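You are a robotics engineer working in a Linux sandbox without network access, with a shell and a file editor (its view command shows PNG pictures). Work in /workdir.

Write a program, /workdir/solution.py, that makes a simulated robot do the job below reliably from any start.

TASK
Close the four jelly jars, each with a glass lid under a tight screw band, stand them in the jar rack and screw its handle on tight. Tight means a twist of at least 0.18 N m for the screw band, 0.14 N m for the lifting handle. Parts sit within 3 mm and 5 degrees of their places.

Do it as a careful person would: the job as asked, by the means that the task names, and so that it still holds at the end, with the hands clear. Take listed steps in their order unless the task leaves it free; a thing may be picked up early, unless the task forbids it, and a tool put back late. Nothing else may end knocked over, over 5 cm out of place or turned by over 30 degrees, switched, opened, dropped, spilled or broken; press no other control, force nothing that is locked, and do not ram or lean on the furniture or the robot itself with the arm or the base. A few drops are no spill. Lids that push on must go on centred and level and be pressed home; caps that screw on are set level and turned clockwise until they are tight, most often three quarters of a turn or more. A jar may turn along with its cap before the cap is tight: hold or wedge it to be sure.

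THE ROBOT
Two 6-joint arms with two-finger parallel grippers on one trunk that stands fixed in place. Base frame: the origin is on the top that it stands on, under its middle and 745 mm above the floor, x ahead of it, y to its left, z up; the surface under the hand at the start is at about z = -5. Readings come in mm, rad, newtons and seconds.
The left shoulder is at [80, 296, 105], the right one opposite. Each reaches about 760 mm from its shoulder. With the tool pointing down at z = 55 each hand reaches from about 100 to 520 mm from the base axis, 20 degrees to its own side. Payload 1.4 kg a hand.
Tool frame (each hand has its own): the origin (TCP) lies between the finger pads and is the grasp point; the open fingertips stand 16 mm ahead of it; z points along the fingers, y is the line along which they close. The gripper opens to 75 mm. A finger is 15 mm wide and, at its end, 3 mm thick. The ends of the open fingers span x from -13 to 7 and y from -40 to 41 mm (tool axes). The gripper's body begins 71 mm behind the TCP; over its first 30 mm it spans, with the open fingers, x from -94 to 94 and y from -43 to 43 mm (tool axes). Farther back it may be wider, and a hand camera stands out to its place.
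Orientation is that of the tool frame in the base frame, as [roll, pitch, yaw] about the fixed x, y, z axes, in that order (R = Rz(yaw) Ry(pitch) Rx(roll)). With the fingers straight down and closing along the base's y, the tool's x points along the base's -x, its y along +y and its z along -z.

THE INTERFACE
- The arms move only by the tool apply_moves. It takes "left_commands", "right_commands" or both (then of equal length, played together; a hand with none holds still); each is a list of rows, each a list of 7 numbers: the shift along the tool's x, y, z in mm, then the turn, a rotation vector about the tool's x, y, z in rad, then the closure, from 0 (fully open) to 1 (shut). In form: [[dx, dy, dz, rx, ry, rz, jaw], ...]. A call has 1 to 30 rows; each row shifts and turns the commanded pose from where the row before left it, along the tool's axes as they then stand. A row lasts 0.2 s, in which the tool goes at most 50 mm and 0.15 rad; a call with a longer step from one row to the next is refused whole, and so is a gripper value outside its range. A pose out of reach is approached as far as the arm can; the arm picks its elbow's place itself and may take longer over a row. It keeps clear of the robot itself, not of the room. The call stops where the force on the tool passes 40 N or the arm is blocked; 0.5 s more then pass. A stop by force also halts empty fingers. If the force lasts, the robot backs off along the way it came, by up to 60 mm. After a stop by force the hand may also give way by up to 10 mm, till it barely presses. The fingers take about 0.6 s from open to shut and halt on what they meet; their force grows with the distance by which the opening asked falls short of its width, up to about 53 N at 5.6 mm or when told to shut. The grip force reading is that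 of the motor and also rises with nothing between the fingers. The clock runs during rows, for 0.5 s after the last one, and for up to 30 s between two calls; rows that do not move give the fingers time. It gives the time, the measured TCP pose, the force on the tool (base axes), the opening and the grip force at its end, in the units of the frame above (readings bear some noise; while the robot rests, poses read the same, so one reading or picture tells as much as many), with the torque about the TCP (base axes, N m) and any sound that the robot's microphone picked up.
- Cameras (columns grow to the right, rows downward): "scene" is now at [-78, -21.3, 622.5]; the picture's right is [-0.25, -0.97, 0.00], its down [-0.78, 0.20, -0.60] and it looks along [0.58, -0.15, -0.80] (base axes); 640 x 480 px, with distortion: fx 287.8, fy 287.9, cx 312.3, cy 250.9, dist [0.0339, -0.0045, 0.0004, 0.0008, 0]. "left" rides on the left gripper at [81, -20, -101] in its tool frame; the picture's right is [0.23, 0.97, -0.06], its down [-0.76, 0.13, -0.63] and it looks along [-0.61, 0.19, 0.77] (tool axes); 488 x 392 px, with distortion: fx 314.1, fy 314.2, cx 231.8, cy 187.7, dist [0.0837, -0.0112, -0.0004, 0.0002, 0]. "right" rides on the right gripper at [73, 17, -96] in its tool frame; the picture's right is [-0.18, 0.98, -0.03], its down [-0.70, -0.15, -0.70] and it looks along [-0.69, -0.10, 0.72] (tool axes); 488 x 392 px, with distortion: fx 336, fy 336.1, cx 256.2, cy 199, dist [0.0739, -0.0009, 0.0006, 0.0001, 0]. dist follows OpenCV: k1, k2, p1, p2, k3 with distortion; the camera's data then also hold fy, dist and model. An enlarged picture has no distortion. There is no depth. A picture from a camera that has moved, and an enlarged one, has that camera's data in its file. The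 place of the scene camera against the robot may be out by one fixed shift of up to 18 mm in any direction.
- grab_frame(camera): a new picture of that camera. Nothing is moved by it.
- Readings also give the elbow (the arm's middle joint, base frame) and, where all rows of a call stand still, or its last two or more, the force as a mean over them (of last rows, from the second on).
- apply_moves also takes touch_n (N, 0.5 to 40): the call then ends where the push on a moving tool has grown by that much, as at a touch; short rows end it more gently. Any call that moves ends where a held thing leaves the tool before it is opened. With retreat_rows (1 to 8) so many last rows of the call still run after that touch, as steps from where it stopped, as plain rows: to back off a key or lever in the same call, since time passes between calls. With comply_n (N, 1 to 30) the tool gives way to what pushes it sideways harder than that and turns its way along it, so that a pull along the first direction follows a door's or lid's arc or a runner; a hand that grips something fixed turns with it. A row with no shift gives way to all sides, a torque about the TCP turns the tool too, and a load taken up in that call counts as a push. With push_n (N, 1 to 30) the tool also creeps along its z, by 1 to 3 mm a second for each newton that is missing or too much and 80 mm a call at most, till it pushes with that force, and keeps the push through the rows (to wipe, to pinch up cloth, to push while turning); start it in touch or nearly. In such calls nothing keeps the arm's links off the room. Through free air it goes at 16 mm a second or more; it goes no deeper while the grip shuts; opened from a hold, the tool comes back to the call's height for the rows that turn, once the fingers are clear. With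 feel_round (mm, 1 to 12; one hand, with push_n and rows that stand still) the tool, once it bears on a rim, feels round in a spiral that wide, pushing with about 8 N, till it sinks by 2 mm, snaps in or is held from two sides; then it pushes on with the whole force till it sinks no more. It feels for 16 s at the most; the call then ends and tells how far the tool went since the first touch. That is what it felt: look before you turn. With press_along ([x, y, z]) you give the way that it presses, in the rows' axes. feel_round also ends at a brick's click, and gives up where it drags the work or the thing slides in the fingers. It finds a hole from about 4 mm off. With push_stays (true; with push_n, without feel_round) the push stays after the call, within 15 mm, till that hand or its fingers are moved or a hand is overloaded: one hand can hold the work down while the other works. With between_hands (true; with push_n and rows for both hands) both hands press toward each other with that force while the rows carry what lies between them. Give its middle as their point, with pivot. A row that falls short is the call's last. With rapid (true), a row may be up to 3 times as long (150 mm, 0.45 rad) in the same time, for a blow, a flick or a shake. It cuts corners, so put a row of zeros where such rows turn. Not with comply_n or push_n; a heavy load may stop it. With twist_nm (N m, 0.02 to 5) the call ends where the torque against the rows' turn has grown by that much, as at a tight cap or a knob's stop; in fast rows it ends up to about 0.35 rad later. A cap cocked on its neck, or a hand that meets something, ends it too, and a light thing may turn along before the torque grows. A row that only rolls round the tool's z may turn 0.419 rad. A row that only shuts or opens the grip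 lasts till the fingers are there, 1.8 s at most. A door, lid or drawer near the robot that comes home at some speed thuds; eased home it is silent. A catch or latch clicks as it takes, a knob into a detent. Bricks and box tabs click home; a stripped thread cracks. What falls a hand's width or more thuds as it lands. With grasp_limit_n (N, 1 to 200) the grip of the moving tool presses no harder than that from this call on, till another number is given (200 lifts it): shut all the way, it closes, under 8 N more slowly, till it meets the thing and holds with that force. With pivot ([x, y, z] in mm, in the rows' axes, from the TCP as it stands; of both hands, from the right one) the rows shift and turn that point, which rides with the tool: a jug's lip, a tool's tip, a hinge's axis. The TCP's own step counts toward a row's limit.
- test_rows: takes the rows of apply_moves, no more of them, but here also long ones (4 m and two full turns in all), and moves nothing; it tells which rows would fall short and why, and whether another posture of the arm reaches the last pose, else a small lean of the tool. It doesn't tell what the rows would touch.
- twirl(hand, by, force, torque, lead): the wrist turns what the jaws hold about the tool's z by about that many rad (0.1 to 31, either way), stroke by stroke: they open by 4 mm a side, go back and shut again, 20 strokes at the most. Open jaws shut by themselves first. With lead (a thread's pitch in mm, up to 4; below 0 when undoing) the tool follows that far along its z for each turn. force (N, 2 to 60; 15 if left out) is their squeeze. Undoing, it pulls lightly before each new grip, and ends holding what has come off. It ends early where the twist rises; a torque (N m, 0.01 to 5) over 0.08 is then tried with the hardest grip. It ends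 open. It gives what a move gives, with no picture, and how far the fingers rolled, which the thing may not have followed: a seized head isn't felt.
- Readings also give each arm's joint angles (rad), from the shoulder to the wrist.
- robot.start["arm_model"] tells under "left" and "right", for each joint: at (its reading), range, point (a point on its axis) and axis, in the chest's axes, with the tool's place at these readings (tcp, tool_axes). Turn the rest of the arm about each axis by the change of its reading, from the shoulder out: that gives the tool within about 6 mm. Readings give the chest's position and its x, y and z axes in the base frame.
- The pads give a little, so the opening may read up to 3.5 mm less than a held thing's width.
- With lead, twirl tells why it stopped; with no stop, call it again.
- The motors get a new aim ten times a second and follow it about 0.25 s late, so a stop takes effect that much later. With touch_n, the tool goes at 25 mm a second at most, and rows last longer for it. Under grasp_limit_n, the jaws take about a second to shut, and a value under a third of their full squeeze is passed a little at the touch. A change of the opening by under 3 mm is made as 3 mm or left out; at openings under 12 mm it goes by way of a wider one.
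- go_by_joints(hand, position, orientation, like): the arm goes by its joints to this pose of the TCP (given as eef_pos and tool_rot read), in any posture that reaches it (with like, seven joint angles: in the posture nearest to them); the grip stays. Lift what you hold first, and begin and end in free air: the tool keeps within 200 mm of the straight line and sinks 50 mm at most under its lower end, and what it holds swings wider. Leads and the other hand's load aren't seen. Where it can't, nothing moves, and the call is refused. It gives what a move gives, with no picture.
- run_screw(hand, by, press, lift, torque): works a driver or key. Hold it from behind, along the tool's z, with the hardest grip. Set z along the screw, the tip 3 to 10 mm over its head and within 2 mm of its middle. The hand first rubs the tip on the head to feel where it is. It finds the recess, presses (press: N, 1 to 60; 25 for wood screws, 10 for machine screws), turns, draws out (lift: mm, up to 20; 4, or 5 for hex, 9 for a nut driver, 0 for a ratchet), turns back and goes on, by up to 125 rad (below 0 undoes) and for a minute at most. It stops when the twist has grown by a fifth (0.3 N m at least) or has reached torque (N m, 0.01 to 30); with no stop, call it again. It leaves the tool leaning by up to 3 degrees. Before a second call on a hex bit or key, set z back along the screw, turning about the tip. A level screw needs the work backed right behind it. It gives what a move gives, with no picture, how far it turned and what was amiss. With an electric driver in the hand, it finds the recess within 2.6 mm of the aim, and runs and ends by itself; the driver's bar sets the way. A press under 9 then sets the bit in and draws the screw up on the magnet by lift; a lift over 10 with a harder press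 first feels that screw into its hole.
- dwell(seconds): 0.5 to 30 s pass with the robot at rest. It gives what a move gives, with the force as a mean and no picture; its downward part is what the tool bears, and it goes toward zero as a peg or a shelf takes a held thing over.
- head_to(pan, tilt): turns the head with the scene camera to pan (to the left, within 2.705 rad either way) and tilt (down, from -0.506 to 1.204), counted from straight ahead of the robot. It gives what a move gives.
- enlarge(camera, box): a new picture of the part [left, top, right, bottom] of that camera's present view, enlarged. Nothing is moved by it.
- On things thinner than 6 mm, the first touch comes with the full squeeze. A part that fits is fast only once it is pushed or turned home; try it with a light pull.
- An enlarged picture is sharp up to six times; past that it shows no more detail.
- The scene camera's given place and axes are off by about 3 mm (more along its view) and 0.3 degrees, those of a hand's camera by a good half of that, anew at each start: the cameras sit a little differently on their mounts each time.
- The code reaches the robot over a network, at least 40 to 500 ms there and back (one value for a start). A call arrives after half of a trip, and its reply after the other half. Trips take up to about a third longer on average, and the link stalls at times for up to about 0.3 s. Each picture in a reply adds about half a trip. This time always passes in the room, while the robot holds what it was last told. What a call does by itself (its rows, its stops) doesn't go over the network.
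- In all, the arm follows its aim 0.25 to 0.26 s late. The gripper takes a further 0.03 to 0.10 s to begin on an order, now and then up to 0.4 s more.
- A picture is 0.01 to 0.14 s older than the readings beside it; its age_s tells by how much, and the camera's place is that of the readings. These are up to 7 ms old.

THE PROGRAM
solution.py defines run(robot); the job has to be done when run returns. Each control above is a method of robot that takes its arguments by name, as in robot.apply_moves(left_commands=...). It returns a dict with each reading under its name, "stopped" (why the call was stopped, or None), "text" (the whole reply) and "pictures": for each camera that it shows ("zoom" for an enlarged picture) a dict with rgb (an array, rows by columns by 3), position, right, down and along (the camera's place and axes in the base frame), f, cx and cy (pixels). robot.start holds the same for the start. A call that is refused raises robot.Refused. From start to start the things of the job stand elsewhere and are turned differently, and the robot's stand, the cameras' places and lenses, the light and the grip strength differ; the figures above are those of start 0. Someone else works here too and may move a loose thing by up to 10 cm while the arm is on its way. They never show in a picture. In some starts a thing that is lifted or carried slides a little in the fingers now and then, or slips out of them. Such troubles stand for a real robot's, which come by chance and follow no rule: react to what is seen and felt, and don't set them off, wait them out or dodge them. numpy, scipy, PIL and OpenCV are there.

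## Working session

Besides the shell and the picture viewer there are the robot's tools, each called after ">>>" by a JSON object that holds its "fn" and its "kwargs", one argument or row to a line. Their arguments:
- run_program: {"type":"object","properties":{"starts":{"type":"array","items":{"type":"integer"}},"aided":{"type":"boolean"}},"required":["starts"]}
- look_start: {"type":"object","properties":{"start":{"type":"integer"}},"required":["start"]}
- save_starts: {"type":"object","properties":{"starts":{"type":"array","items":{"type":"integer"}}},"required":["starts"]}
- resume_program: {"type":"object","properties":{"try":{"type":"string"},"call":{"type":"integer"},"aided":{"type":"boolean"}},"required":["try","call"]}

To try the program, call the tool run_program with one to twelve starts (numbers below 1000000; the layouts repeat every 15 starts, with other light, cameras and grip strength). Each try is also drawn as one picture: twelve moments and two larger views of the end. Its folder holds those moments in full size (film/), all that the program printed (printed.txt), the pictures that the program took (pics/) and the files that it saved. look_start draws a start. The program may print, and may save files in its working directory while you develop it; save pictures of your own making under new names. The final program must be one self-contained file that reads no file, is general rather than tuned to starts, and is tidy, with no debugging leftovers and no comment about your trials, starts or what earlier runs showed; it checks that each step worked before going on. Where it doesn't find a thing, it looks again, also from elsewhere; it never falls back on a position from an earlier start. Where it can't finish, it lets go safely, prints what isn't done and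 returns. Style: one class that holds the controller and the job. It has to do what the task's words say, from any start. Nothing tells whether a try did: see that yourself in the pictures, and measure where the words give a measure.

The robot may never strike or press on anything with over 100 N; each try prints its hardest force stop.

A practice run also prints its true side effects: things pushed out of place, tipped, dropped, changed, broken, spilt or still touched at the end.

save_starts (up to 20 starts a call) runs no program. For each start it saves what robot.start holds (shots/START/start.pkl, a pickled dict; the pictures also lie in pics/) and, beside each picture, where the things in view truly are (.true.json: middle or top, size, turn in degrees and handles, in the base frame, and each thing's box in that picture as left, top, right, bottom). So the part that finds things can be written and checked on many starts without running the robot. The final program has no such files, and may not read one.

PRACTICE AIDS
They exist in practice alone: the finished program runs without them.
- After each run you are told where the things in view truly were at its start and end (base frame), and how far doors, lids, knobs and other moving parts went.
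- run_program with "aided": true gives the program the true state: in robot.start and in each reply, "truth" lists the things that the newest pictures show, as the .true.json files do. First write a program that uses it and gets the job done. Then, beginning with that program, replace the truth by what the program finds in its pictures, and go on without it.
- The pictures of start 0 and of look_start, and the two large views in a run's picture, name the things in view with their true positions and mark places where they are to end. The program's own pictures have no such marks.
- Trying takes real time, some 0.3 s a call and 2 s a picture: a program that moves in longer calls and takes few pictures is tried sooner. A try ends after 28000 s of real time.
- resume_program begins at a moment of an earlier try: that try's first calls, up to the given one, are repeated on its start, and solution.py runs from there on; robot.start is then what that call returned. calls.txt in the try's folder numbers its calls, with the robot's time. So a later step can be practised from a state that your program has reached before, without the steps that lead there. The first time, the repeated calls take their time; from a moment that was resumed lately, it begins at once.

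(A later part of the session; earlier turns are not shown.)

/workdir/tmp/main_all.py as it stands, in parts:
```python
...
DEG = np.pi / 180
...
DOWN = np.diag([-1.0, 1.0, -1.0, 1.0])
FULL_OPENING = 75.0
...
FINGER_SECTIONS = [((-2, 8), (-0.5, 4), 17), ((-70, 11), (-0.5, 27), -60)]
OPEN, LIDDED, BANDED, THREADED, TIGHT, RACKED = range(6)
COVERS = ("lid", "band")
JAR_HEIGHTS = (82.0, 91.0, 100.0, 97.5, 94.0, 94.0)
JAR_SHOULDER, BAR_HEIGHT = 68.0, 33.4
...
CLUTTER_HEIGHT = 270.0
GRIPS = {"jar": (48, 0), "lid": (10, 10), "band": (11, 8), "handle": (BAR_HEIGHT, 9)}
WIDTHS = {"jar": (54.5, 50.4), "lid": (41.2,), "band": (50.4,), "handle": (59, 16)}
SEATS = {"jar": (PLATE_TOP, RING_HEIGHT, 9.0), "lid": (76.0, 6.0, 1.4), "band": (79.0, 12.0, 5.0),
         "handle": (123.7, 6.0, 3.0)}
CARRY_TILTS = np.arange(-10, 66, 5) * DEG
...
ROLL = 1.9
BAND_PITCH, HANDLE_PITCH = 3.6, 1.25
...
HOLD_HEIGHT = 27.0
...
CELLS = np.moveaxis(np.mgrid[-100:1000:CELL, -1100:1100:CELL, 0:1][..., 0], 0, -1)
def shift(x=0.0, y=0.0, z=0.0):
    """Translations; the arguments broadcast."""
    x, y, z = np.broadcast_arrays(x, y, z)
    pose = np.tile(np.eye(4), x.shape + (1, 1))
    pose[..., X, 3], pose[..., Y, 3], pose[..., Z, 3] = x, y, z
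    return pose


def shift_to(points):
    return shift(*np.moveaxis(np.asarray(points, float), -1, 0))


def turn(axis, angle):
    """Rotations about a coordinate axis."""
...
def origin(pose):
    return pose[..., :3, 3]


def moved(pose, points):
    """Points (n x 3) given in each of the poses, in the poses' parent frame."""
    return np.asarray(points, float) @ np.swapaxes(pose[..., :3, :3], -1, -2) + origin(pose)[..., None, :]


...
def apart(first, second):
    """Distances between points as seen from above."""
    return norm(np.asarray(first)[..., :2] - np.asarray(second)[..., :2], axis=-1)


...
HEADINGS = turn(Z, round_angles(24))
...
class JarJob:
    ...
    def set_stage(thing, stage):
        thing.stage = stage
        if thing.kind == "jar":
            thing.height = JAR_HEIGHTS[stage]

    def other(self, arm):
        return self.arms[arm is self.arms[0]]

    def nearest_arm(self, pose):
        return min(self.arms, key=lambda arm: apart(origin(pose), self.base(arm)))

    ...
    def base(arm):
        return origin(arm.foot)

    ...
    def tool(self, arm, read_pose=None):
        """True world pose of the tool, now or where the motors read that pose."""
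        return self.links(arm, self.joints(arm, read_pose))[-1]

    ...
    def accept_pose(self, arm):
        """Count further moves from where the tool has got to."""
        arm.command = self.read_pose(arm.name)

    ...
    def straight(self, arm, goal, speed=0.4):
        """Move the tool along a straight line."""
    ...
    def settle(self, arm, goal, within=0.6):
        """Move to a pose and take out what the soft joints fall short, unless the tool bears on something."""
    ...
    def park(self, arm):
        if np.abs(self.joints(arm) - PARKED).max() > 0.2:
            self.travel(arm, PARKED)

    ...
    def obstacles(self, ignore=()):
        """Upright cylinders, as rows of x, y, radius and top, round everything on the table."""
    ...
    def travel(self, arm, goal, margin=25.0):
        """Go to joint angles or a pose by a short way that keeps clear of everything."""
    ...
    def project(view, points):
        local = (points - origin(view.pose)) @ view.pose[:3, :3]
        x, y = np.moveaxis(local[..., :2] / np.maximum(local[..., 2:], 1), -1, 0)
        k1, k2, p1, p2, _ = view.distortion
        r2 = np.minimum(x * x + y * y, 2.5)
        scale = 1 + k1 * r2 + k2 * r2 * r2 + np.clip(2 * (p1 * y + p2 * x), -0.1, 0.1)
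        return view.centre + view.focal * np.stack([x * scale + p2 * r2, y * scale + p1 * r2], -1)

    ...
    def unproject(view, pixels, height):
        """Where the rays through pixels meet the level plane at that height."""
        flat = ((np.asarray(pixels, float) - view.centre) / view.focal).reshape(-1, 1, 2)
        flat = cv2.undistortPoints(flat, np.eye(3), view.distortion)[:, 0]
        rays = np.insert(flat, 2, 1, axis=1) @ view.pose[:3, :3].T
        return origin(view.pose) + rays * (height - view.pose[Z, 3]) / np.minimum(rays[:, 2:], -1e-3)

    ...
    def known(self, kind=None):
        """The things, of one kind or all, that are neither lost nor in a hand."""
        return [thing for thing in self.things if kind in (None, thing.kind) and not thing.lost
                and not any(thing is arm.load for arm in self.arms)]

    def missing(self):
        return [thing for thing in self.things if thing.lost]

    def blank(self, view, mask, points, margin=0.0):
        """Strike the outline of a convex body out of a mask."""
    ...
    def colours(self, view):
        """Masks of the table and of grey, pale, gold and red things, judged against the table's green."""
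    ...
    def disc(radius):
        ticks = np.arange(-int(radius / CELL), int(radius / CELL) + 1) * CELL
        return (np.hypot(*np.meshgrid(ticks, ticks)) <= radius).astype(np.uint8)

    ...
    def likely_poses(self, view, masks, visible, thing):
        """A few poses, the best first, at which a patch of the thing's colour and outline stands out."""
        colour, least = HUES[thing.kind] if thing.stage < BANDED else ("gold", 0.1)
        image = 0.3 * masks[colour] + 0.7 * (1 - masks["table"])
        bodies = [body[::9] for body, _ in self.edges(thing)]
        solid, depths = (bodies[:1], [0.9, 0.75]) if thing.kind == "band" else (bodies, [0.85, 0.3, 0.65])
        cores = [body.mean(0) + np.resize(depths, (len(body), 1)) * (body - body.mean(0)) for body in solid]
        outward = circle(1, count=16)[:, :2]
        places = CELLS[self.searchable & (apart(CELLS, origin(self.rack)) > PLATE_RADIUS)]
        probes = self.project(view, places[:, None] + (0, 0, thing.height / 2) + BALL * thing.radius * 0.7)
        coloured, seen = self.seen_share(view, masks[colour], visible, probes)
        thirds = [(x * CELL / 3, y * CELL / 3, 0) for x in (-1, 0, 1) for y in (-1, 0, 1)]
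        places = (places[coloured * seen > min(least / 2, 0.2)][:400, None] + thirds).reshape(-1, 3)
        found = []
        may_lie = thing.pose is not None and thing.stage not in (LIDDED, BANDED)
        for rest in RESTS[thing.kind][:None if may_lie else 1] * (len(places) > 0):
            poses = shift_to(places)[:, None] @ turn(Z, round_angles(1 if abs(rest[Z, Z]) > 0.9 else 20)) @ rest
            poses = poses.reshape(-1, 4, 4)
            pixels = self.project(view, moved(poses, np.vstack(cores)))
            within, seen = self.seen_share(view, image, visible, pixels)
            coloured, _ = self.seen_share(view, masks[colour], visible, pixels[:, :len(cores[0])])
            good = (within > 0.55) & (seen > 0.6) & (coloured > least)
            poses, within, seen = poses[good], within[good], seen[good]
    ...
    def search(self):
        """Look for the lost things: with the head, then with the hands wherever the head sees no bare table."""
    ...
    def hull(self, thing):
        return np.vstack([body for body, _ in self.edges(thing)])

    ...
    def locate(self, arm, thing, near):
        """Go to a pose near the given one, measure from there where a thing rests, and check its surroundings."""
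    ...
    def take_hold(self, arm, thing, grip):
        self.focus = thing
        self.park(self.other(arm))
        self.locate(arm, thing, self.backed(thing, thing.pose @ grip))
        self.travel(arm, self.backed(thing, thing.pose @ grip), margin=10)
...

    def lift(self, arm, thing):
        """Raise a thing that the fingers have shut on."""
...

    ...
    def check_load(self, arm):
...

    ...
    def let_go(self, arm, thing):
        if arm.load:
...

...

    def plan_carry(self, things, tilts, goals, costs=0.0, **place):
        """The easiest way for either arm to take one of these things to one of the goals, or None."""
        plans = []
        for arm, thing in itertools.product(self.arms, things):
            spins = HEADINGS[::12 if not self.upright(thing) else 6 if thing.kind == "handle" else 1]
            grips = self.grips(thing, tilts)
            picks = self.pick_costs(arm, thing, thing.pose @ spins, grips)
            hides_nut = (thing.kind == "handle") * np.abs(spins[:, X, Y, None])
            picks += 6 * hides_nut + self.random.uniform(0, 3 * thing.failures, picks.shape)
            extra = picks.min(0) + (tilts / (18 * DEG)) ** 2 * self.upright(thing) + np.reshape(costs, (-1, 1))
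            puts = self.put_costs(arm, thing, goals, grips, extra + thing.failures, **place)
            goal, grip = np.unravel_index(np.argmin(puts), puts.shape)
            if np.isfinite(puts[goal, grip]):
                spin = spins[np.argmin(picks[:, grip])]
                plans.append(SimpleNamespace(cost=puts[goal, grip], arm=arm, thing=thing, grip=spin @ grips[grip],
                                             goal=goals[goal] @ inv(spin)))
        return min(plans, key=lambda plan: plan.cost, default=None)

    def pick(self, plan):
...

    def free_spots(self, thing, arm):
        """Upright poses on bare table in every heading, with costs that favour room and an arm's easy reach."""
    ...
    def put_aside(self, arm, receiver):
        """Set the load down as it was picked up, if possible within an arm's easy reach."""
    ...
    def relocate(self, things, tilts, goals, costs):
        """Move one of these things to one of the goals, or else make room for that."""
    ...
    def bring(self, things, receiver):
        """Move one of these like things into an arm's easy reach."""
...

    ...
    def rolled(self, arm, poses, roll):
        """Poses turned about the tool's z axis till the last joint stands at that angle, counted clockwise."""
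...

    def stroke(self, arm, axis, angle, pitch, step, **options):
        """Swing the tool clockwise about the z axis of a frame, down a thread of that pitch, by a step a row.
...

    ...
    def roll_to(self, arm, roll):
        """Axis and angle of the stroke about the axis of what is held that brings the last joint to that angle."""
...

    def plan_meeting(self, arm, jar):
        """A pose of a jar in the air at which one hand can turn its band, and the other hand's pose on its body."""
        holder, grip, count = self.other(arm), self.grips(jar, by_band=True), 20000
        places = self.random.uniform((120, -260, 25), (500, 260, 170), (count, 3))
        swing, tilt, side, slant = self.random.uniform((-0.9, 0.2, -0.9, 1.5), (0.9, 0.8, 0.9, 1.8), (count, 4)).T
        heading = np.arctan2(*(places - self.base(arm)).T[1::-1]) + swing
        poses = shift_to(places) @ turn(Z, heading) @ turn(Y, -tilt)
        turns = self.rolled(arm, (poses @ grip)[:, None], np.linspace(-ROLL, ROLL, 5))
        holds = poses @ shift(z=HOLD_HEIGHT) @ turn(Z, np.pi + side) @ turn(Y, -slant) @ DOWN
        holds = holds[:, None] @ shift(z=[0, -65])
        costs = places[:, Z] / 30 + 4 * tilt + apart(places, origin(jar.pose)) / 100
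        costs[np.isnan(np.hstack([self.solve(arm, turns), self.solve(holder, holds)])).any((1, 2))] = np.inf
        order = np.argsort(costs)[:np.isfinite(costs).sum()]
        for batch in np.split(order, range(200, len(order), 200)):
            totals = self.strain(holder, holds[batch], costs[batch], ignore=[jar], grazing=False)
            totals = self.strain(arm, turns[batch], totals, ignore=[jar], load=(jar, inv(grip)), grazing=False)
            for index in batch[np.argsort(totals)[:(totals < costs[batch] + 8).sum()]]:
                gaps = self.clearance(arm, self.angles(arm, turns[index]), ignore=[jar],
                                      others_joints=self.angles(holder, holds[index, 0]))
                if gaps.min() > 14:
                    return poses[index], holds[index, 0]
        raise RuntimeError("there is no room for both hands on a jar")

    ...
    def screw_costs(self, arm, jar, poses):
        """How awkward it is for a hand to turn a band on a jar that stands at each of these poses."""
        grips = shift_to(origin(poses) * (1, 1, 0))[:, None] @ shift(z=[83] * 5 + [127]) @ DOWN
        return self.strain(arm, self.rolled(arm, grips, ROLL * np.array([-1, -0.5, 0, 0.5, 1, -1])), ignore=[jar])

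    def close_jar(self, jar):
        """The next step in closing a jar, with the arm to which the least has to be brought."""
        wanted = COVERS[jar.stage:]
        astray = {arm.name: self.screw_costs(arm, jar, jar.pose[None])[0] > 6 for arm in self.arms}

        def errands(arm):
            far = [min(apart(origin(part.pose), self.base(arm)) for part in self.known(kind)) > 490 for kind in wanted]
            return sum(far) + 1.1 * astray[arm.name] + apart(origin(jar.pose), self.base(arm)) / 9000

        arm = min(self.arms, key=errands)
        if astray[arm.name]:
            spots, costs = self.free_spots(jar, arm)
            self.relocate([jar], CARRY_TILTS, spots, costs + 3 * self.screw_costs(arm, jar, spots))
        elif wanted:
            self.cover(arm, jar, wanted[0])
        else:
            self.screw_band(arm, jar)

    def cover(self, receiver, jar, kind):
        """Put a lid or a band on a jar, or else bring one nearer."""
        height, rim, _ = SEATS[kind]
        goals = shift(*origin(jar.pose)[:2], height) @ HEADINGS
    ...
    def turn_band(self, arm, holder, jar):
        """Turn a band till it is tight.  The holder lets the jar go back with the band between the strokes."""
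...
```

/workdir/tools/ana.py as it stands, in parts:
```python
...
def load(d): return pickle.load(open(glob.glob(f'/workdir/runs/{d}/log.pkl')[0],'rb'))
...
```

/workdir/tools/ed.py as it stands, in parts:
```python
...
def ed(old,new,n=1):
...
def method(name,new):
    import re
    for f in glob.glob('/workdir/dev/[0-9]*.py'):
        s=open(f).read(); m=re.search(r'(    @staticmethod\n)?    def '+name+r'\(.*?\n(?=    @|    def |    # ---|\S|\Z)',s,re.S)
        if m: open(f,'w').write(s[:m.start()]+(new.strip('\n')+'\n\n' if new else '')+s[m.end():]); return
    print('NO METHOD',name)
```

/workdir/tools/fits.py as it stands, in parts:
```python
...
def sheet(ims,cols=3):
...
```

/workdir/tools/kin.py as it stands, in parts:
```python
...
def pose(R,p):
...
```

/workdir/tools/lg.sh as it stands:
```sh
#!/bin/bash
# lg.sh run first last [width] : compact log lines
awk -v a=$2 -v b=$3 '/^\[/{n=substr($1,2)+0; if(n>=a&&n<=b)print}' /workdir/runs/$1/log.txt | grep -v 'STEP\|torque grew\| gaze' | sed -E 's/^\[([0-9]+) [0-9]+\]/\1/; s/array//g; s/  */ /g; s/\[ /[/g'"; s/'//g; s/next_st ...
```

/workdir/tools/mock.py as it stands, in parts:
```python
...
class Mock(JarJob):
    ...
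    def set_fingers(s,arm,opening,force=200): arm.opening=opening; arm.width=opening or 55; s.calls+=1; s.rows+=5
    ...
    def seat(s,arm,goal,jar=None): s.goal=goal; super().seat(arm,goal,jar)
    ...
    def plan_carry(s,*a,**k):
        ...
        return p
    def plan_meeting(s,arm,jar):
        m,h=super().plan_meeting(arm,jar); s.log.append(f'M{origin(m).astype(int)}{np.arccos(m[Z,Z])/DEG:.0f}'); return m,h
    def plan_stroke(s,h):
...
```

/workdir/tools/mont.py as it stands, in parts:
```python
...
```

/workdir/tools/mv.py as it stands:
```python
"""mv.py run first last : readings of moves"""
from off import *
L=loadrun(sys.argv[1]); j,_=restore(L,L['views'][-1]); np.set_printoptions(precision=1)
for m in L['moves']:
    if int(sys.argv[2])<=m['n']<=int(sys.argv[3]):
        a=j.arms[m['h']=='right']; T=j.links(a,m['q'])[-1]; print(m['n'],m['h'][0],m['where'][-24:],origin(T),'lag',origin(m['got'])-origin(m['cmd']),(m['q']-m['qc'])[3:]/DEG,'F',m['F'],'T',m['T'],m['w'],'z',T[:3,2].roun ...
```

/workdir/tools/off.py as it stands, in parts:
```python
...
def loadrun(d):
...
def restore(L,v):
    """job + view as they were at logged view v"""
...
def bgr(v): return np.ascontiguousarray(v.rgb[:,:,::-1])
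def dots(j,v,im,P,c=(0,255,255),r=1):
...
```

>>> {"fn": "resume_program", "kwargs": {
  "try": "027_start56",
  "call": 251,
  "aided": true
}}

```text
start 56: the program ran to its end; ended at 449 s after 14 calls; force stops 0; side effects: none; picture: runs/029_start56/film.png
truly, at the start (base frame, mm): jar rack middle [277.0, -229.0, 63.0], turned -101.0 degrees; quince jelly jar middle [71.0, -105.0, 38.0], turned -102.0 degrees; glass lid middle [453.0, -466.0, 5.0], turned -166.0 degrees; quince jelly jar middle [149.0, -41.0, 38.0], turned 3.0 degrees; quince jelly jar middle [330.0, -51.0, 38.0], turned -33.0 degrees; glass lid middle [264.0, -605.0, 5.0], turned -177.0 degrees; quince jelly jar middle [390.0, 80.0, 38.0], turned 51.0 degrees; glass lid middle [352.0, -415.0, 5.0], turned -57.0 degrees; screw band middle [48.0, -647.0, 8.0], turned -65.0 degrees; screw band middle [148.0, -657.0, 8.0], turned 161.0 degrees; screw band middle [86.0, -529.0, 8.0], turned 20.0 degrees; screw band middle [201.0, -544.0, 8.0], turned -166.0 degrees; lifting handle middle [368.0, 171.0, 8.0], turned -7.0 degrees; leaflet middle [603.0, -146.0, 130.0], turned -85.0 degrees; water bath pot middle [544.0, 261.0, 89.0], turned -93.0 degrees; copper preserving pan middle [504.0, -689.0, 51.0], turned -110.0 degrees
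truly, at the end (base frame, mm): jar rack middle [277.0, -229.0, 63.0], turned -101.0 degrees; quince jelly jar middle [71.0, -105.0, 38.0], turned -102.0 degrees; glass lid middle [453.0, -466.0, 5.0], turned -166.0 degrees; quince jelly jar middle [179.0, 6.0, 38.0], turned 31.0 degrees; glass lid middle [326.0, -45.0, 81.0], turned -94.0 degrees; quince jelly jar middle [327.0, -45.0, 38.0], turned -97.0 degrees; glass lid middle [264.0, -605.0, 5.0], turned -177.0 degrees; quince jelly jar middle [390.0, 80.0, 38.0], turned 51.0 degrees; glass lid middle [178.0, 6.0, 81.0], turned 47.0 degrees; screw band middle [48.0, -647.0, 8.0], turned -65.0 degrees; screw band middle [327.0, -45.0, 86.0], turned 163.0 degrees; screw band middle [86.0, -529.0, 8.0], turned 20.0 degrees; screw band middle [179.0, 6.0, 81.0], turned -169.0 degrees; lifting handle middle [368.0, 171.0, 8.0], turned -7.0 degrees; leaflet middle [603.0, -146.0, 130.0], turned -85.0 degrees; water bath pot middle [544.0, 261.0, 89.0], turned -93.0 degrees
turn [323.2 -45.8  96.2] F[ 3.2  2.4 -0.9] T[-0.08, -0.03, 0.06] w50.6 lid[329, -51, 81]y-33t0 jar[330, -51, 38]y-33t0 band[330, -51, 88]y-90t1
turn [319.9 -46.5  95.8] F[4.8 3.8 2.2] T[0.03, 0.05, 0.07] w50.6 lid[325, -51, 81]y-49t1 jar[325, -52, 39]y-50t1 band[325, -51, 87]y-109t1
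turn [319.5 -42.4  95.3] F[0.5 2.3 0.6] T[0.1, 0.03, 0.0] w50.6 lid[324, -46, 81]y-75t1 jar[324, -47, 39]y-76t1 band[324, -46, 87]y-140t1
turn [319.9 -41.   95.2] F[3.8 3.6 1.7] T[0.09, 0.02, 0.04] w50.6 lid[325, -44, 81]y-82t1 jar[325, -45, 39]y-83t1 band[325, -45, 87]y-170t1
turn [322.5 -41.2  94.8] F[ 2.2  1.8 -0.5] T[0.12, -0.03, 0.0] w50.6 lid[328, -45, 81]y-96t1 jar[327, -45, 39]y-97t1 band[328, -45, 87]y163t1
press [322.3 -41.5  94.1] F[0.5 1.8 6.4] T[-0.06, -0.12, 0.03] w50.6 lid[328, -45, 81]y-96t1 jar[327, -45, 39]y-97t1 band[328, -45, 87]y163t1
75 [322.8 -43.4  92.4] F[-0.3  0.4  1. ] T[0.07, 0.05, -0.02] w75.1 lid[326, -45, 81]y-94t0 jar[327, -45, 38]y-97t0 band[327, -45, 86]y163t0
```

```bash
cd /workdir/tools; python - <<'E'
from ed import *
ed('OPEN, LIDDED, BANDED, THREADED, TIGHT, RACKED = range(6)','OPEN, LIDDED, THREADED, TIGHT, RACKED = range(5)')
ed('JAR_HEIGHTS = (82.0, 91.0, 100.0, 97.5, 94.0, 94.0)','JAR_HEIGHTS = (82.0, 91.0, 98.0, 94.0, 94.0)')
ed('thing.stage < BANDED','thing.stage < THREADED')
ed('thing.stage not in (LIDDED, BANDED)','thing.stage != LIDDED')
ed('"lid": (10, 10), "band": (11, 8)','"lid": (10, 13.3), "band": (11, 8)')
method('grips','''    @staticmethod
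    def grips(thing, tilts=0.0):
        """Poses of the tool in a thing's frame, tilted about the line of the pads."""
        by_band = thing.kind == "jar" and thing.stage >= THREADED
        height, ahead = (thing.height - 11, 2) if by_band else GRIPS[thing.kind]
        fingertip_dip = 5 * np.abs(np.sin(tilts)) * (thing.kind in COVERS)
        return shift(z=height + fingertip_dip) @ turn(Y, -tilts) @ DOWN @ shift(z=-ahead)
''')
ed('def plan_carry(self, things, tilts, goals, costs=0.0, **place):','def plan_carry(self, things, tilts, goals, costs=0.0, arms=None, **place):')
ed('itertools.product(self.arms, things):','itertools.product(arms or self.arms, things):')
ed('"lid": (76.0, 6.0, 1.4)','"lid": (76.0, 6.0, 1.7)')
ed('''        holder, grip, count = self.other(arm), self.grips(jar, by_band=True), 20000
''','''        holder, count = self.other(arm), 20000
''')
ed('def plan_meeting(self, arm, jar):','def plan_meeting(self, arm, jar, grip):')
ed('''        grips = shift_to(origin(poses) * (1, 1, 0))[:, None] @ shift(z=[83] * 5 + [127]) @ DOWN''','''        grips = shift_to(origin(poses) * (1, 1, 0))[:, None] @ shift(z=[90] * 5 + [130]) @ DOWN''')
method('close_jar','''    def close_jar(self, jar):
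        """The next step in closing a jar, with the arm to which the least has to be brought."""
        astray = {arm.name: self.screw_costs(arm, jar, jar.pose[None])[0] > 6 for arm in self.arms}

        def errands(arm):
            far = [min(apart(origin(part.pose), self.base(arm)) for part in self.known(kind)) > 460
                   for kind in COVERS[jar.stage:]]
            return sum(far) + 1.1 * astray[arm.name] + apart(origin(jar.pose), self.base(arm)) / 9000

        arm = min(self.arms, key=errands)
        if astray[arm.name]:
            spots, costs = self.free_spots(jar, arm)
            self.relocate([jar], CARRY_TILTS, spots, costs + 3 * self.screw_costs(arm, jar, spots))
        elif jar.stage == OPEN:
            self.put_lid(arm, jar)
        elif jar.stage == LIDDED:
            self.put_band(arm, jar)
        else:
            self.take_hold(arm, jar, inv(jar.pose) @ self.rolled(arm, jar.pose @ self.grips(jar), 0.0))
            self.tighten_band(arm, jar)
''')
method('cover','''    def put_lid(self, receiver, jar):
        """Put a lid on a jar, or else bring one nearer."""
        height, rim, _ = SEATS["lid"]
        goals = shift(*origin(jar.pose)[:2], height) @ HEADINGS
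        plan = self.plan_carry(self.known("lid"), np.arange(-10, 26, 5) * DEG, goals, rim=rim, onto=jar)
        if not plan:
            self.bring(self.known("lid"), receiver)
            return
        self.pick(plan)
        self.seat(plan.arm, plan.goal, jar)
        self.join(plan.thing, jar)
        self.let_go(plan.arm, plan.thing)
        self.locate(plan.arm, jar, self.tool(plan.arm))

    def put_band(self, arm, jar):
        """Put a band on a jar and screw it on, or else bring one nearer.
        A band that isn't on its thread may spring off, so the hand keeps hold of it throughout."""
        height, rim, _ = SEATS["band"]
        bands = self.known("band")
        grip = self.grips(bands[0])
        goal = self.rolled(arm, shift(*origin(jar.pose)[:2], height) @ grip, -ROLL) @ inv(grip)
        plan = self.plan_carry(bands, np.zeros(1), goal[None], arms=[arm], rim=rim, onto=jar)
        if not plan:
            self.bring(bands, arm)
            return
        self.pick(plan)
        self.seat(arm, plan.goal, jar)
        self.stroke(arm, *self.roll_to(arm, ROLL), BAND_PITCH, 0.14, push_n=4)
        self.accept_pose(arm)
        self.join(plan.thing, jar)
        jar.pose = self.tool(arm) @ arm.load_pose @ shift(z=plan.thing.height - jar.height)
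        self.tighten_band(arm, jar)

    def join(self, cover, jar):
        """Count a lid or band as part of a jar from now on."""
        self.things = [thing for thing in self.things if thing is not cover]
        self.set_stage(jar, jar.stage + 1)
''')
method('screw_band','''    def tighten_band(self, arm, jar):
        """Lift a jar by the band that the hand holds, tighten that against the other hand, and set the jar down."""
        holder = self.other(arm)
        self.lift(arm, jar)
        meeting, hold = self.plan_meeting(arm, jar, inv(arm.load_pose))
        self.travel(arm, self.rolled(arm, meeting @ inv(arm.load_pose), -ROLL))
        self.check_load(arm)
        hold = shift_to(origin(self.tool(arm) @ arm.load_pose @ shift(z=HOLD_HEIGHT)) - origin(hold)) @ hold
        self.travel(holder, hold @ shift(z=-65))
        try:
            self.settle(holder, hold, 1.2)
            self.turn_band(arm, holder, jar)
        finally:
            self.set_fingers(holder, FULL_OPENING)
            self.accept_pose(holder)
            self.straight(holder, self.tool(holder) @ shift(z=-65))
        self.park(holder)
        self.put_aside(arm, self.nearest_arm(self.rack))
''')
ed('''        meeting, hold = self.plan_meeting(arm, jar, inv(arm.load_pose))''','''        meeting, hold = self.plan_meeting(arm)''')
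ed('def plan_meeting(self, arm, jar, grip):','def plan_meeting(self, arm):')
ed('''        holder, count = self.other(arm), 20000
''','''        holder, jar, grip, count = self.other(arm), arm.load, inv(arm.load_pose), 20000
''')
ed('"""A pose of a jar in the air at which one hand can turn its band, and the other hand\'s pose on its body."""','"""A pose of the held jar at which the hand can turn its band, and the other hand\'s pose on its body."""')
s=open('mock.py').read().replace("def plan_meeting(s,arm,jar):\n        m,h=super().plan_meeting(arm,jar)","def plan_meeting(s,arm):\n        m,h=super().plan_meeting(arm)"); open('mock.py','w').write(s)
E
grep -n 'BANDED\|by_band' ../dev/*.py; ./lg.sh 027_start65 0 128 150 | grep -v ' cal ' | tail -22; echo; ./lg.sh 027_start67 0 117 170 | grep -v ' cal ' | grep 'jar\|SETB' | tail -22
```

```text
../dev/50_carry.py:6:        by_band = thing.kind == "jar" and thing.stage >= THREADED
../dev/50_carry.py:7:        height, ahead = (thing.height - 11, 2) if by_band else GRIPS[thing.kind]
18 fit identify [107.2 -58.5 43.9] d [0.5 -1.9 2.9] [0. -0. 0.] 0.88 jar[114, -51, 40]y103t0
19 fit identify [357.3 125.6 42.6] d [7.3 2.3 1.6] [-0.1 0.1 0. ] 0.77 jar[366, 136, 40]y3t0
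20 fit identify [223.4 160.8 42.3] d [0.1 0.8 1.3] [-0.1 0. 0. ] 0.79 jar[230, 172, 40]y-112t0
21 fit identify [246.7 -45. 43.1] d [3.3 -1.7 2.1] [-0. 0.1 0. ] 0.75 jar[255, -37, 40]y-77t0
22 fit identify [229.9 -406.8 11.3] d [-0.1 -0.1 3.8] [-0.2 -0.1 0. ] 0.98 lid[238, -403, 6]y-46t0
23 fit identify [316.5 -508.1 11.3] d [3.2 1.9 3.8] [-0.2 -0.1 0. ] 0.97 lid[326, -506, 6]y-53t0
24 fit identify [450.5 -484.6 11.8] d [0.5 2. 4.3] [-0.2 -0.1 0. ] 0.91 lid[463, -482, 6]y-74t0
25 fit identify [579.6 -374.6 10.7] d [6.2 8.8 3.2] [0.1 -0.1 0. ] 0.33 
26 fit identify [433.5 -132.8 4. ] d [-13.2 -9.5 -3.5] [-0. 0.1 0. ] 0.59 handle[444, -119, 10]y-81t99
27 fit identify [347.7 -427.9 12. ] d [-2.3 -1.3 1.5] [0.1 0.2 0. ] 0.94 band[356, -423, 9]y163t0
28 fit identify [536.8 -452.3 14.8] d [-3.2 1.1 4.3] [-0.1 -0.2 0. ] 0.81 band[550, -449, 9]y169t0
29 fit identify [373.8 -660.3 12.8] d [-2.9 6.4 2.3] [0.2 0. 0. ] 0.97 band[383, -658, 9]y161t0
29 stock True jar[107.8 -58.7 41.9] jar[358.2 125.9 41.5] jar[223.9 161.1 41.4] jar[247.5 -45.1 41.6] lid[231.3 -408.6 8.6] lid[318.3 -510.3 8.6] lid[
86 fit identify [109.6 -443.9 12.6] d [-0.4 2.8 2.1] [-0.3 0.2 0. ] 0.89 band[118, -432, 9]y-27t0
86 stock True band[109.8 -443.5 11.1]
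110 fit identify [-52. -182.5 12.3] d [5.4 11.4 1.7] [0. 0. 0.2] 0.20 
120 fit identify [353.5 -919.8 11.3] d [3.1 6.8 0.7] [-0. -0. 6.3] 0.40 
121 fit identify [358.2 -935.9 11.6] d [6.7 -13.6 1. ] [0. -0. -3.7] 0.24 
122 fit identify [364.6 -933.7 11.9] d [-11.3 -3.6 1.2] [-0. 0. -8.2] 0.18 
122 fit identify [371.3 -922.2 11.4] d [-13.7 -13.9 0.8] [-0. 0. 20.8] 0.25 
127 SETBACK a handle is nowhere to be seen [search]

18 fit identify [334.3 660.4 41.9] d [4.3 7.1 0.9] [0.1 0.2 0. ] 0.72 jar[335, 652, 36]y-151t0
19 fit identify [198.1 426.5 42.5] d [1.4 -0.1 1.5] [-0. -0.2 0. ] 0.72 jar[198, 418, 36]y-9t0
20 fit identify [476.8 459.1 43.7] d [-3.2 -0.9 2.7] [0.3 -0.2 0. ] 0.62 jar[481, 450, 36]y-107t0
21 fit identify [236. 413.2 38.9] d [-14. -3.4 -2.1] [0. 0.1 0. ] 0.25 jar[198, 418, 36]y-9t0
30 stock True jar[334.8 661.2 41.3] jar[198.6 427.3 41.5] jar[478.7 460.6 41.8] lid[183.5 170.9 8.8] lid[340.4 -222. 8.6] lid[361.7 81.2 8.8] lid[426.1 -18.7 8.9] band[92
116 SETBACK a jar is nowhere to be seen [search]
```

```bash
cd /workdir/tools; cat > t8.py <<'E'
from off import *
L=loadrun('027_start67'); ims=[]
for v in L['views']:
    if 60<v['n']<=116 and v['point'] is None:
        j,w=restore(L,v); im=bgr(w); dots(j,w,im,[(550,532,40)],(255,0,255),5)
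        print(v['n'],v['name'],origin(w.pose).round(),j.unproject(w,[w.centre],0)[0,:2].round(),j.project(w,np.array([550,532,40.])).round())
        u=j.project(w,np.array([550,532,40.]))
        if (u>0).all() and (u<w.size).all():
            im=cv2.resize(im,(420,336)); cv2.putText(im,str(v['n']),(3,14),0,.5,(255,0,255),1); ims.append(im)
m=np.dstack([j.searchable*100,j.on_table*200,j.on_table*0]).astype(np.uint8)
for x,y,r,_ in j.obstacles(): m[apart(CELLS,(x,y))<r,2]=255
m[apart(CELLS,(550,532))<15]=255
ims.append(cv2.resize(m[::-1,::-1],(420,336),interpolation=0))
from fits import sheet
sheet(ims[-6:])
E
python t8.py; grep -h 'fit identify' ../runs/02[47]*/log.txt | python -c "
import sys,re,collections
d=collections.defaultdict(list)
for l in sys.stdin:
    z=float(re.findall(r'-?\d+\.?\d*',re.search(r'identify \[(.*?)\]',l)[1])[2]); s=float(re.search(r'\] (\d\.\d\d)',l)[1]); n=re.findall(r'(\w+)\[-?\d+,',l); d[' '.join(sorted(n))].append(s)
for k,v in d.items(): v.sort(); print(k or 'none',len(v),v[:8],v[-5:])"
```

```text
73 scene [-79.  20. 610.] [344. 128.] [219. 165.]
76 scene [-77.  -0. 610.] [360.  -1.] [154. 187.]
79 scene [-77.  -0. 610.] [360.  -1.] [154. 187.]
81 scene [-94. -50. 610.] [ 254. -314.] [-76. 333.]
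83 scene [-94.  50. 610.] [254. 314.] [316. 154.]
85 left [ 81. 535. 253.] [ 17. 485.] [  874. -1592.]
90 left [ 99. 693. 256.] [168. 673.] [301. 575.]
93 left [375. 718. 251.] [299. 694.] [ 645. -216.]
95 left [108. 834. 259.] [ 70. 824.] [1321. -164.]
100 left [220. 480. 254.] [157. 454.] [ 224. -838.]
103 right [  38. -465.  243.] [ 152. -442.] [682. 751.]
106 left [344. 776. 291.] [320. 886.] [1163. -138.]
108 left [109. 601. 253.] [ 43. 562.] [  861. -1244.]
113 left [  7. 827. 256.] [ 85. 927.] [-167.  932.]
116 left [492.  62. 248.] [407.   6.] [-1242. -1574.]
jar 108 [0.18, 0.18, 0.24, 0.25, 0.25, 0.26, 0.29, 0.29] [0.86, 0.86, 0.87, 0.88, 0.9]
lid 74 [0.62, 0.87, 0.88, 0.9, 0.91, 0.91, 0.92, 0.92] [1.0, 1.0, 1.0, 1.0, 1.0]
band 86 [0.29, 0.33, 0.51, 0.52, 0.52, 0.53, 0.53, 0.55] [0.99, 0.99, 0.99, 0.99, 0.99]
handle 31 [0.15, 0.23, 0.26, 0.41, 0.42, 0.44, 0.54, 0.56] [0.9, 0.91, 0.91, 0.92, 0.93]
none 526 [0.0, 0.0, 0.0, 0.0, 0.0, 0.0, 0.0, 0.0] [0.59, 0.6, 0.68, 0.69, 0.76]
band jar lid 282 [0.12, 0.17, 0.19, 0.2, 0.2, 0.21, 0.22, 0.23] [0.66, 0.67, 0.69, 0.79, 0.83]
jar lid 5 [0.31, 0.79, 0.84, 0.87, 0.88] [0.31, 0.79, 0.84, 0.87, 0.88]
band lid 2 [0.33, 0.51] [0.33, 0.51]
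```

View /workdir/tmp/m.png

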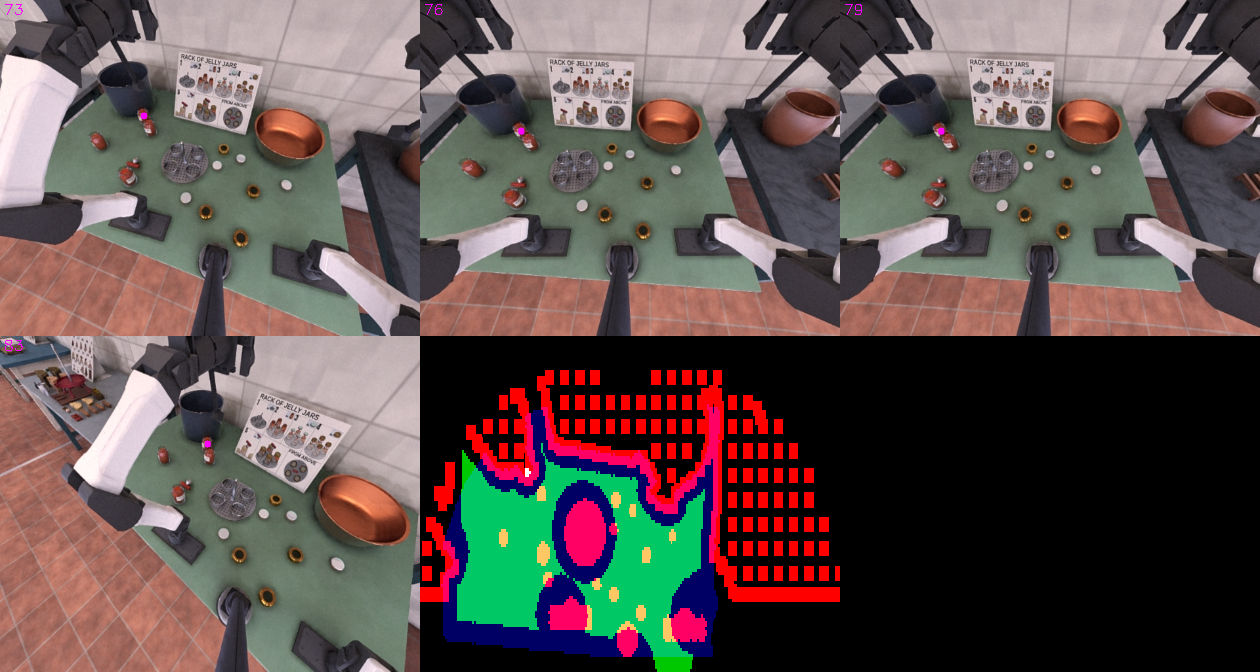

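```bash
cd /workdir/tools; cat > t9.py <<'E'
from off import *
L=loadrun('027_start67')
for v in L['views']:
    if v['n'] in(73,79,83):
      for r in (30,60,90):
        j,w=restore(L,v); j.searchable=cv2.dilate(j.searchable.astype(np.uint8),j.disc(r))>0; vis=w.visible.copy()
        for t in j.known(): j.blank(w,vis,moved(t.pose,j.hull(t)),3)
        print(v['n'],r,[origin(p)[:2].round().tolist() for p in j.likely_poses(w,j.colours(w),vis,j.missing()[0])])
E
python t9.py; for a in "49 344 352" "55 978 985" "58 198 206" "57 440 449" "62 668 683" "56 88 94" "62 102 108" "62 126 136"; do set -- $a; echo "== $a"; ./lg.sh 027_start$1 $2 $3 200 | tail -7; done
```

```text
73 30 []
73 60 []
73 90 []
79 30 []
79 60 []
79 90 []
83 30 []
83 60 []
83 90 []
== 49 344 352
345 press {} [261.9 -562.5 5.9] -> [262.2 -562.9 0.8] F[-1.1 0.4 -0.1] T[-0.07, -0.04, 0.01] w50.1 None
349 plan close_jar/cover (right, lid, ([405., -699., 1.]), ([168., -139., 76.]), tilt, 15, cost, 1.0) 0.3s
351 fit locate [411.6 -705.2 12.4] d [6.4 -5.8 4. ] [-0.3 -0.2 0. ] 0.99 lid[405, -698, 6]y39t0
352 SETBACK a pose is out of the right arms reach [close_jar, cover, pick, take_hold, travel]
== 55 978 985
985 !! ["right hand out of reach, approached as far as the arm can: row 24 (row 24: the arm would meet the robots body; short by 8.0 mm and 0.052 rad)"]
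985 SETBACK the right arm came too near the robot [search, travel, follow, play, send, send]
== 58 198 206
201 plan close_jar/relocate (right, jar, ([33., -103., 1.]), ([230., -590., 0.]), tilt, 20, cost, 9.8) 0.9s
203 fit locate [34. -100.6 39.5] d [0.6 2.8 -2.5] [0.3 0.3 -0. ] 0.73 jar[43, -103, 36]y-60t0
206 !! ["right hand out of reach, approached as far as the arm can: row 4 (row 4: the arm would meet the robots body; short by 5.0 mm and 0.0 rad)"]
206 SETBACK the right arm came too near the robot [close_jar, relocate, pick, take_hold, settle, straight, follow, play, send, send]
== 57 440 449
449 SETBACK there is no free way for the right arm [search, travel]
== 62 668 683
670 grasp left F[0.6 0. 0.4] T[0.0, -0.05, 0.02] w51.0
673 sight [0.8 -1.6 0.8] stud [0.1 -0.7 0.7] [-0.4 -0.3 -0. ]
674 fit aim [360.5 143.4 149.9] d [10.4 1.3 0.3] [-0.2 -0. 0. ] 0.30 jar[375, 155, 85]y-66t1 lid[375, 155, 127]y180t1 band[376, 155, 127]y12t1
674 fit aim [361. 141.7 148.4] d [10.9 -0.5 1.8] [-2.6 5.5 0.3] 0.43 jar[375, 155, 85]y-66t1 lid[375, 155, 127]y180t1 band[376, 155, 127]y12t1
681 press {} [290.8 244. 34.3] -> [290.5 247.3 34.9] F[-1. -1.3 5. ] T[-0.05, 0.07, 0.0] w50.8 None
682 fit seat [299. 253.7 122.9] d [-0.5 -0.2 0.3] [-0.2 -0.1 0.1] 0.44 jar[308, 260, 60]y-66t6 lid[303, 260, 102]y180t6 band[304, 259, 102]y12t6
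683 SETBACK a jar doesnt go down into its place [rack_jar, seat]
== 56 88 94
89 fit locate [256.3 -602.5 9. ] d [1. -5.4 1. ] [-0. -0.1 0. ] 0.98 lid[264, -605, 5]y-177t0
94 grasp right F[-11.5 1.8 26.1] T[-1.32, -3.07, -0.38] w74.3
94 SETBACK the right hand missed a lid [close_jar, cover, pick, take_hold, grasp, grasp]
== 62 102 108
103 fit locate [436.1 7.5 9.3] d [2. -2.3 1.1] [-0.3 -0.2 0. ] 1.00 lid[441, 16, -2]y31t0
108 grasp left F[0.8 -2.7 14.6] T[0.26, -0.25, 0.14] w74.2
108 SETBACK the left hand missed a lid [close_jar, cover, pick, take_hold, grasp, grasp]
== 62 126 136
134 fit identify [331.9 523. 29.8] d [-3.3 -3.7 1.8] [-0. -0. 1.6] 0.23 
134 fit identify [336.7 527.2 30. ] d [1.6 0.1 2. ] [0. -0. -1.7] 0.27 
135 fit identify [127.4 830.6 26.2] d [-8.6 8.8 -1.8] [-0. -0. 7.1] 0.23 
135 fit identify [128. 810.8 29.8] d [-11.3 -13.4 1.8] [0. 0.1 -13.3] 0.45 
136 fit identify [125.6 821.3 30.9] d [16.5 -2.4 2.9] [0. 0.1 -0.7] 0.19 
136 stock False jar[285. 486. 41.7]LOST
136 SETBACK a jar or something near it isnt where it was [close_jar, cover, seat, aim, locate]
```

```bash
cd /workdir/tools; python mv.py 027_start56 91 94; python mv.py 027_start62 105 108; ./lg.sh 027_start56 95 118 130 | grep -i 'lid' | head -4;  ./lg.sh 027_start62 137 160 150 | grep stock;  python - <<'E'
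from off import *
L=loadrun('027_start62'); print([(v['n'],v['where'][-20:]) for v in L['views'] if 124<v['n']<134])
L=loadrun('027_start67'); v=[v for v in L['views'] if v['n']==83][0]; j,w=restore(L,v); m=j.colours(w)
im=np.hstack([bgr(w)[110:200,280:350],(np.dstack([m['grey'],m['table'],m['red']])*255).astype(np.uint8)[110:200,280:350]]); cv2.imwrite('/workdir/tmp/n.png',cv2.resize(im,None,fx=5,fy=5,interpolation=0))
E
python fits.py 027_start62:674,682,132 027_start56:89,90 027_start62:104
```

```text
91 r er/pick/take_hold/travel [ 257.4 -605.    56.5] lag [ 0.9 -2.1  0.1] [ 0.2 -0.1  0. ] F [-1.5, 3.8, -1.1] T [-0.01, 0.0, -0.01] 75.1 z [0.0, -0.0, -1.0]
92 r ake_hold/settle/straight [ 262.3 -601.7   38.1] lag [ 5.9  1.3 18.3] [ 1.8 -3.9 -1.4] F [-13.9, 1.4, 34.1] T [-1.73, -3.81, -0.29] 74.2 z [0.07, 0.01, -1.0]
93 r /grasp/grasp/set_fingers [ 280.2 -603.5   34.8] lag [23.7 -0.2 15.4] [-1.5 -6.7 -3.3] F [-1.0, 8.1, 27.4] T [-2.14, -1.7, 0.55] 0.0 z [0.14, -0.0, -0.99]
94 r /grasp/grasp/set_fingers [ 268.3 -612.7   33.6] lag [11.9 -9.8 14. ] [-1.5 -3.1 -0.3] F [-11.5, 1.8, 26.1] T [-1.32, -3.07, -0.38] 74.3 z [0.09, -0.04, -1.0]
105 l er/pick/take_hold/travel [429.9  12.   56. ] lag [0.  0.7 0.2] [ 0.3 -0.1  0.1] F [-3.5, 2.1, -0.7] T [0.0, 0.01, 0.06] 75.1 z [0.15, -0.09, -0.98]
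106 l ake_hold/settle/straight [430.3   6.   37.7] lag [-5.  -2.3 17.4] [ 2.6 -3.  -1.1] F [-4.9, 10.3, 24.1] T [-2.72, -1.19, -0.18] 74.5 z [0.13, -0.13, -0.98]
107 l /grasp/grasp/set_fingers [438.3   2.1  29.3] lag [ 3.  -6.1  8.8] [-0.2 -0.9  0.3] F [-2.1, 1.1, 10.8] T [-0.07, -0.06, -0.01] 0.0 z [0.17, -0.12, -0.98]
108 l /grasp/grasp/set_fingers [435.7   2.3  29.5] lag [ 0.4 -5.9  9.1] [ 0.5 -0.8  1.1] F [0.8, -2.7, 14.6] T [0.26, -0.25, 0.14] 74.2 z [0.16, -0.11, -0.98]
108 plan close_jar/cover (right, lid, ([342., -408., 1.]), ([142., -37., 76.]), tilt, 0, cost, 0.0) 0.9s
110 fit locate [345.2 -412.6 6.8] d [2.8 -4.4 -1.5] [-0.1 -0. 0. ] 1.00 lid[352, -415, 5]y-57t0
154 stock True jar[284.9 486. 41.8]
[(125, '_hold/locate/measure'), (126, 'ick/take_hold/locate'), (132, 't/aim/locate/measure'), (133, 'over/seat/aim/locate')]
```

View /workdir/tmp/m.png

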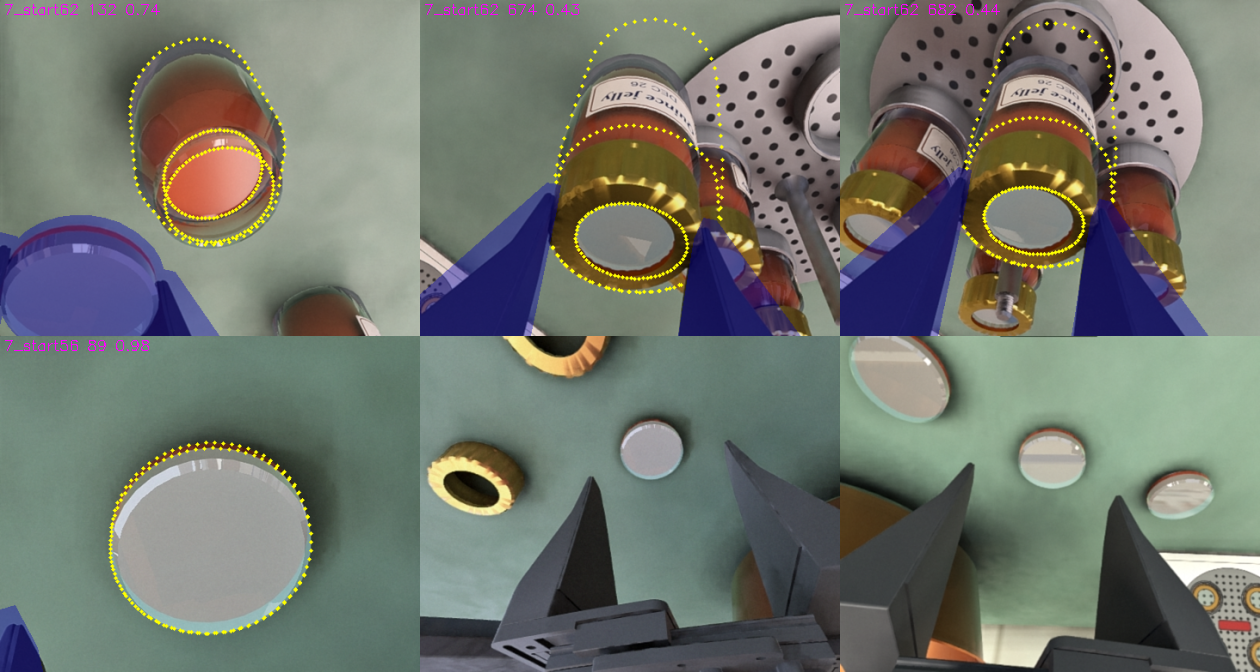

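View /workdir/tmp/n.png

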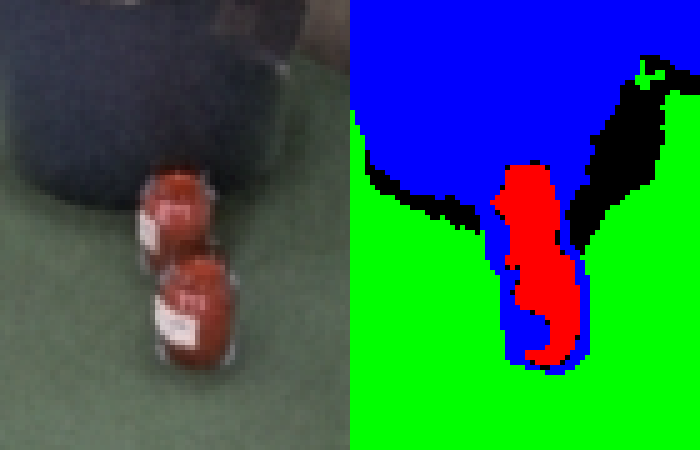

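```bash
cd /workdir/tools; cat fence.py; python - <<'E'
import pickle
LAY=pickle.load(open('/workdir/tmp/layouts.pkl','rb'))
for k in (0,2,11):
    print([(x['name'],x['size'],x['foot_top_z']) for x in LAY[k] if x['name'].split()[-1] in('pan','pot','leaflet')])
E
```

```text
from off import *
LAY=pickle.load(open('/workdir/tmp/layouts.pkl','rb'))
def setup(d):
    L=loadrun(d); V=[v for v in L['views'] if v['where']=='survey/turn_head' and v['state']['rack'] is None]
    W=[restore(L,v) for v in V[:5]]; j=W[-1][0]; j.rack=[v for v in L['views'] if v['state']['rack'] is not None][0]['state']['rack']
    W=[w for _,w in W]; j.table_colours={}; j.colours(W[-3])
    for w in W: w.pose=shift(z=L['state'].get('scene_lift',0))@w.given
    j.map_table(W); return L,j,W
if __name__=='__main__':
  ims=[]
  for d in sorted(glob.glob('/workdir/runs/'+sys.argv[1])):
    if '015_start36' in d: continue
    d=d.split('/')[-1]; L,j,W=setup(d); k=int(d.split('start')[1])%15; out=[]
    off=origin(j.rack)[:2]-[t for t in LAY[k] if kindof(t)=='rack'][0]['centre'][:2]
    for t in LAY[k]:
        c=np.array(t['centre'][:2])+off
        if kindof(t) in('pot','pan'):
            P=circle(131 if kindof(t)=='pot' else 154)[:,:2]+c; b=min((j.base(a)[:2] for a in j.arms),key=lambda b:norm(b-c)); P=P[(norm(P-b,axis=1)<min(680,norm(c-b)))]
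            if len(P): out.append(f"{kindof(t)} {np.max(apart(P[:,None],j.clutter).min(1)-30):.0f}")
    g=min(apart(np.array(t['centre'][:2])+off,j.clutter).min()-30 for t in LAY[k] if kindof(t) in COUNTS)
    print(d,k,out,'nearest thing',round(g),len(j.clutter),j.on_table.sum())
    w=W[-3]; im=bgr(w); m=j.colours(w)['table']; im[m>0]=im[m>0]*np.array((.3,1,.3)); dots(j,w,im,np.insert(j.clutter[:,:2],2,0,axis=1),(0,0,255),3); ims.append(cv2.resize(im[60:420],(400,225),interpolation=cv2.INTER_AREA))
  while len(ims)%4: ims.append(ims[0]*0)
  cv2.imwrite('../tmp/m.png',np.vstack([np.hstack(ims[i:i+4]) for i in range(0,len(ims),4)]))
[('water bath pot', [262.0, 255.0, 182.0], [-5.0, 177.0]), ('copper preserving pan', [308.0, 300.0, 106.0], [-5.0, 102.0]), ('leaflet', [420.0, 193.0, 265.0], [-5.0, 260.0])]
[('copper preserving pan', [308.0, 300.0, 106.0], [-10.0, 97.0]), ('leaflet', [420.0, 193.0, 265.0], [-10.0, 256.0])]
[('leaflet', [420.0, 193.0, 265.0], [-3.0, 263.0]), ('water bath pot', [262.0, 255.0, 182.0], [-3.0, 180.0]), ('copper preserving pan', [308.0, 300.0, 106.0], [-3.0, 104.0])]
```

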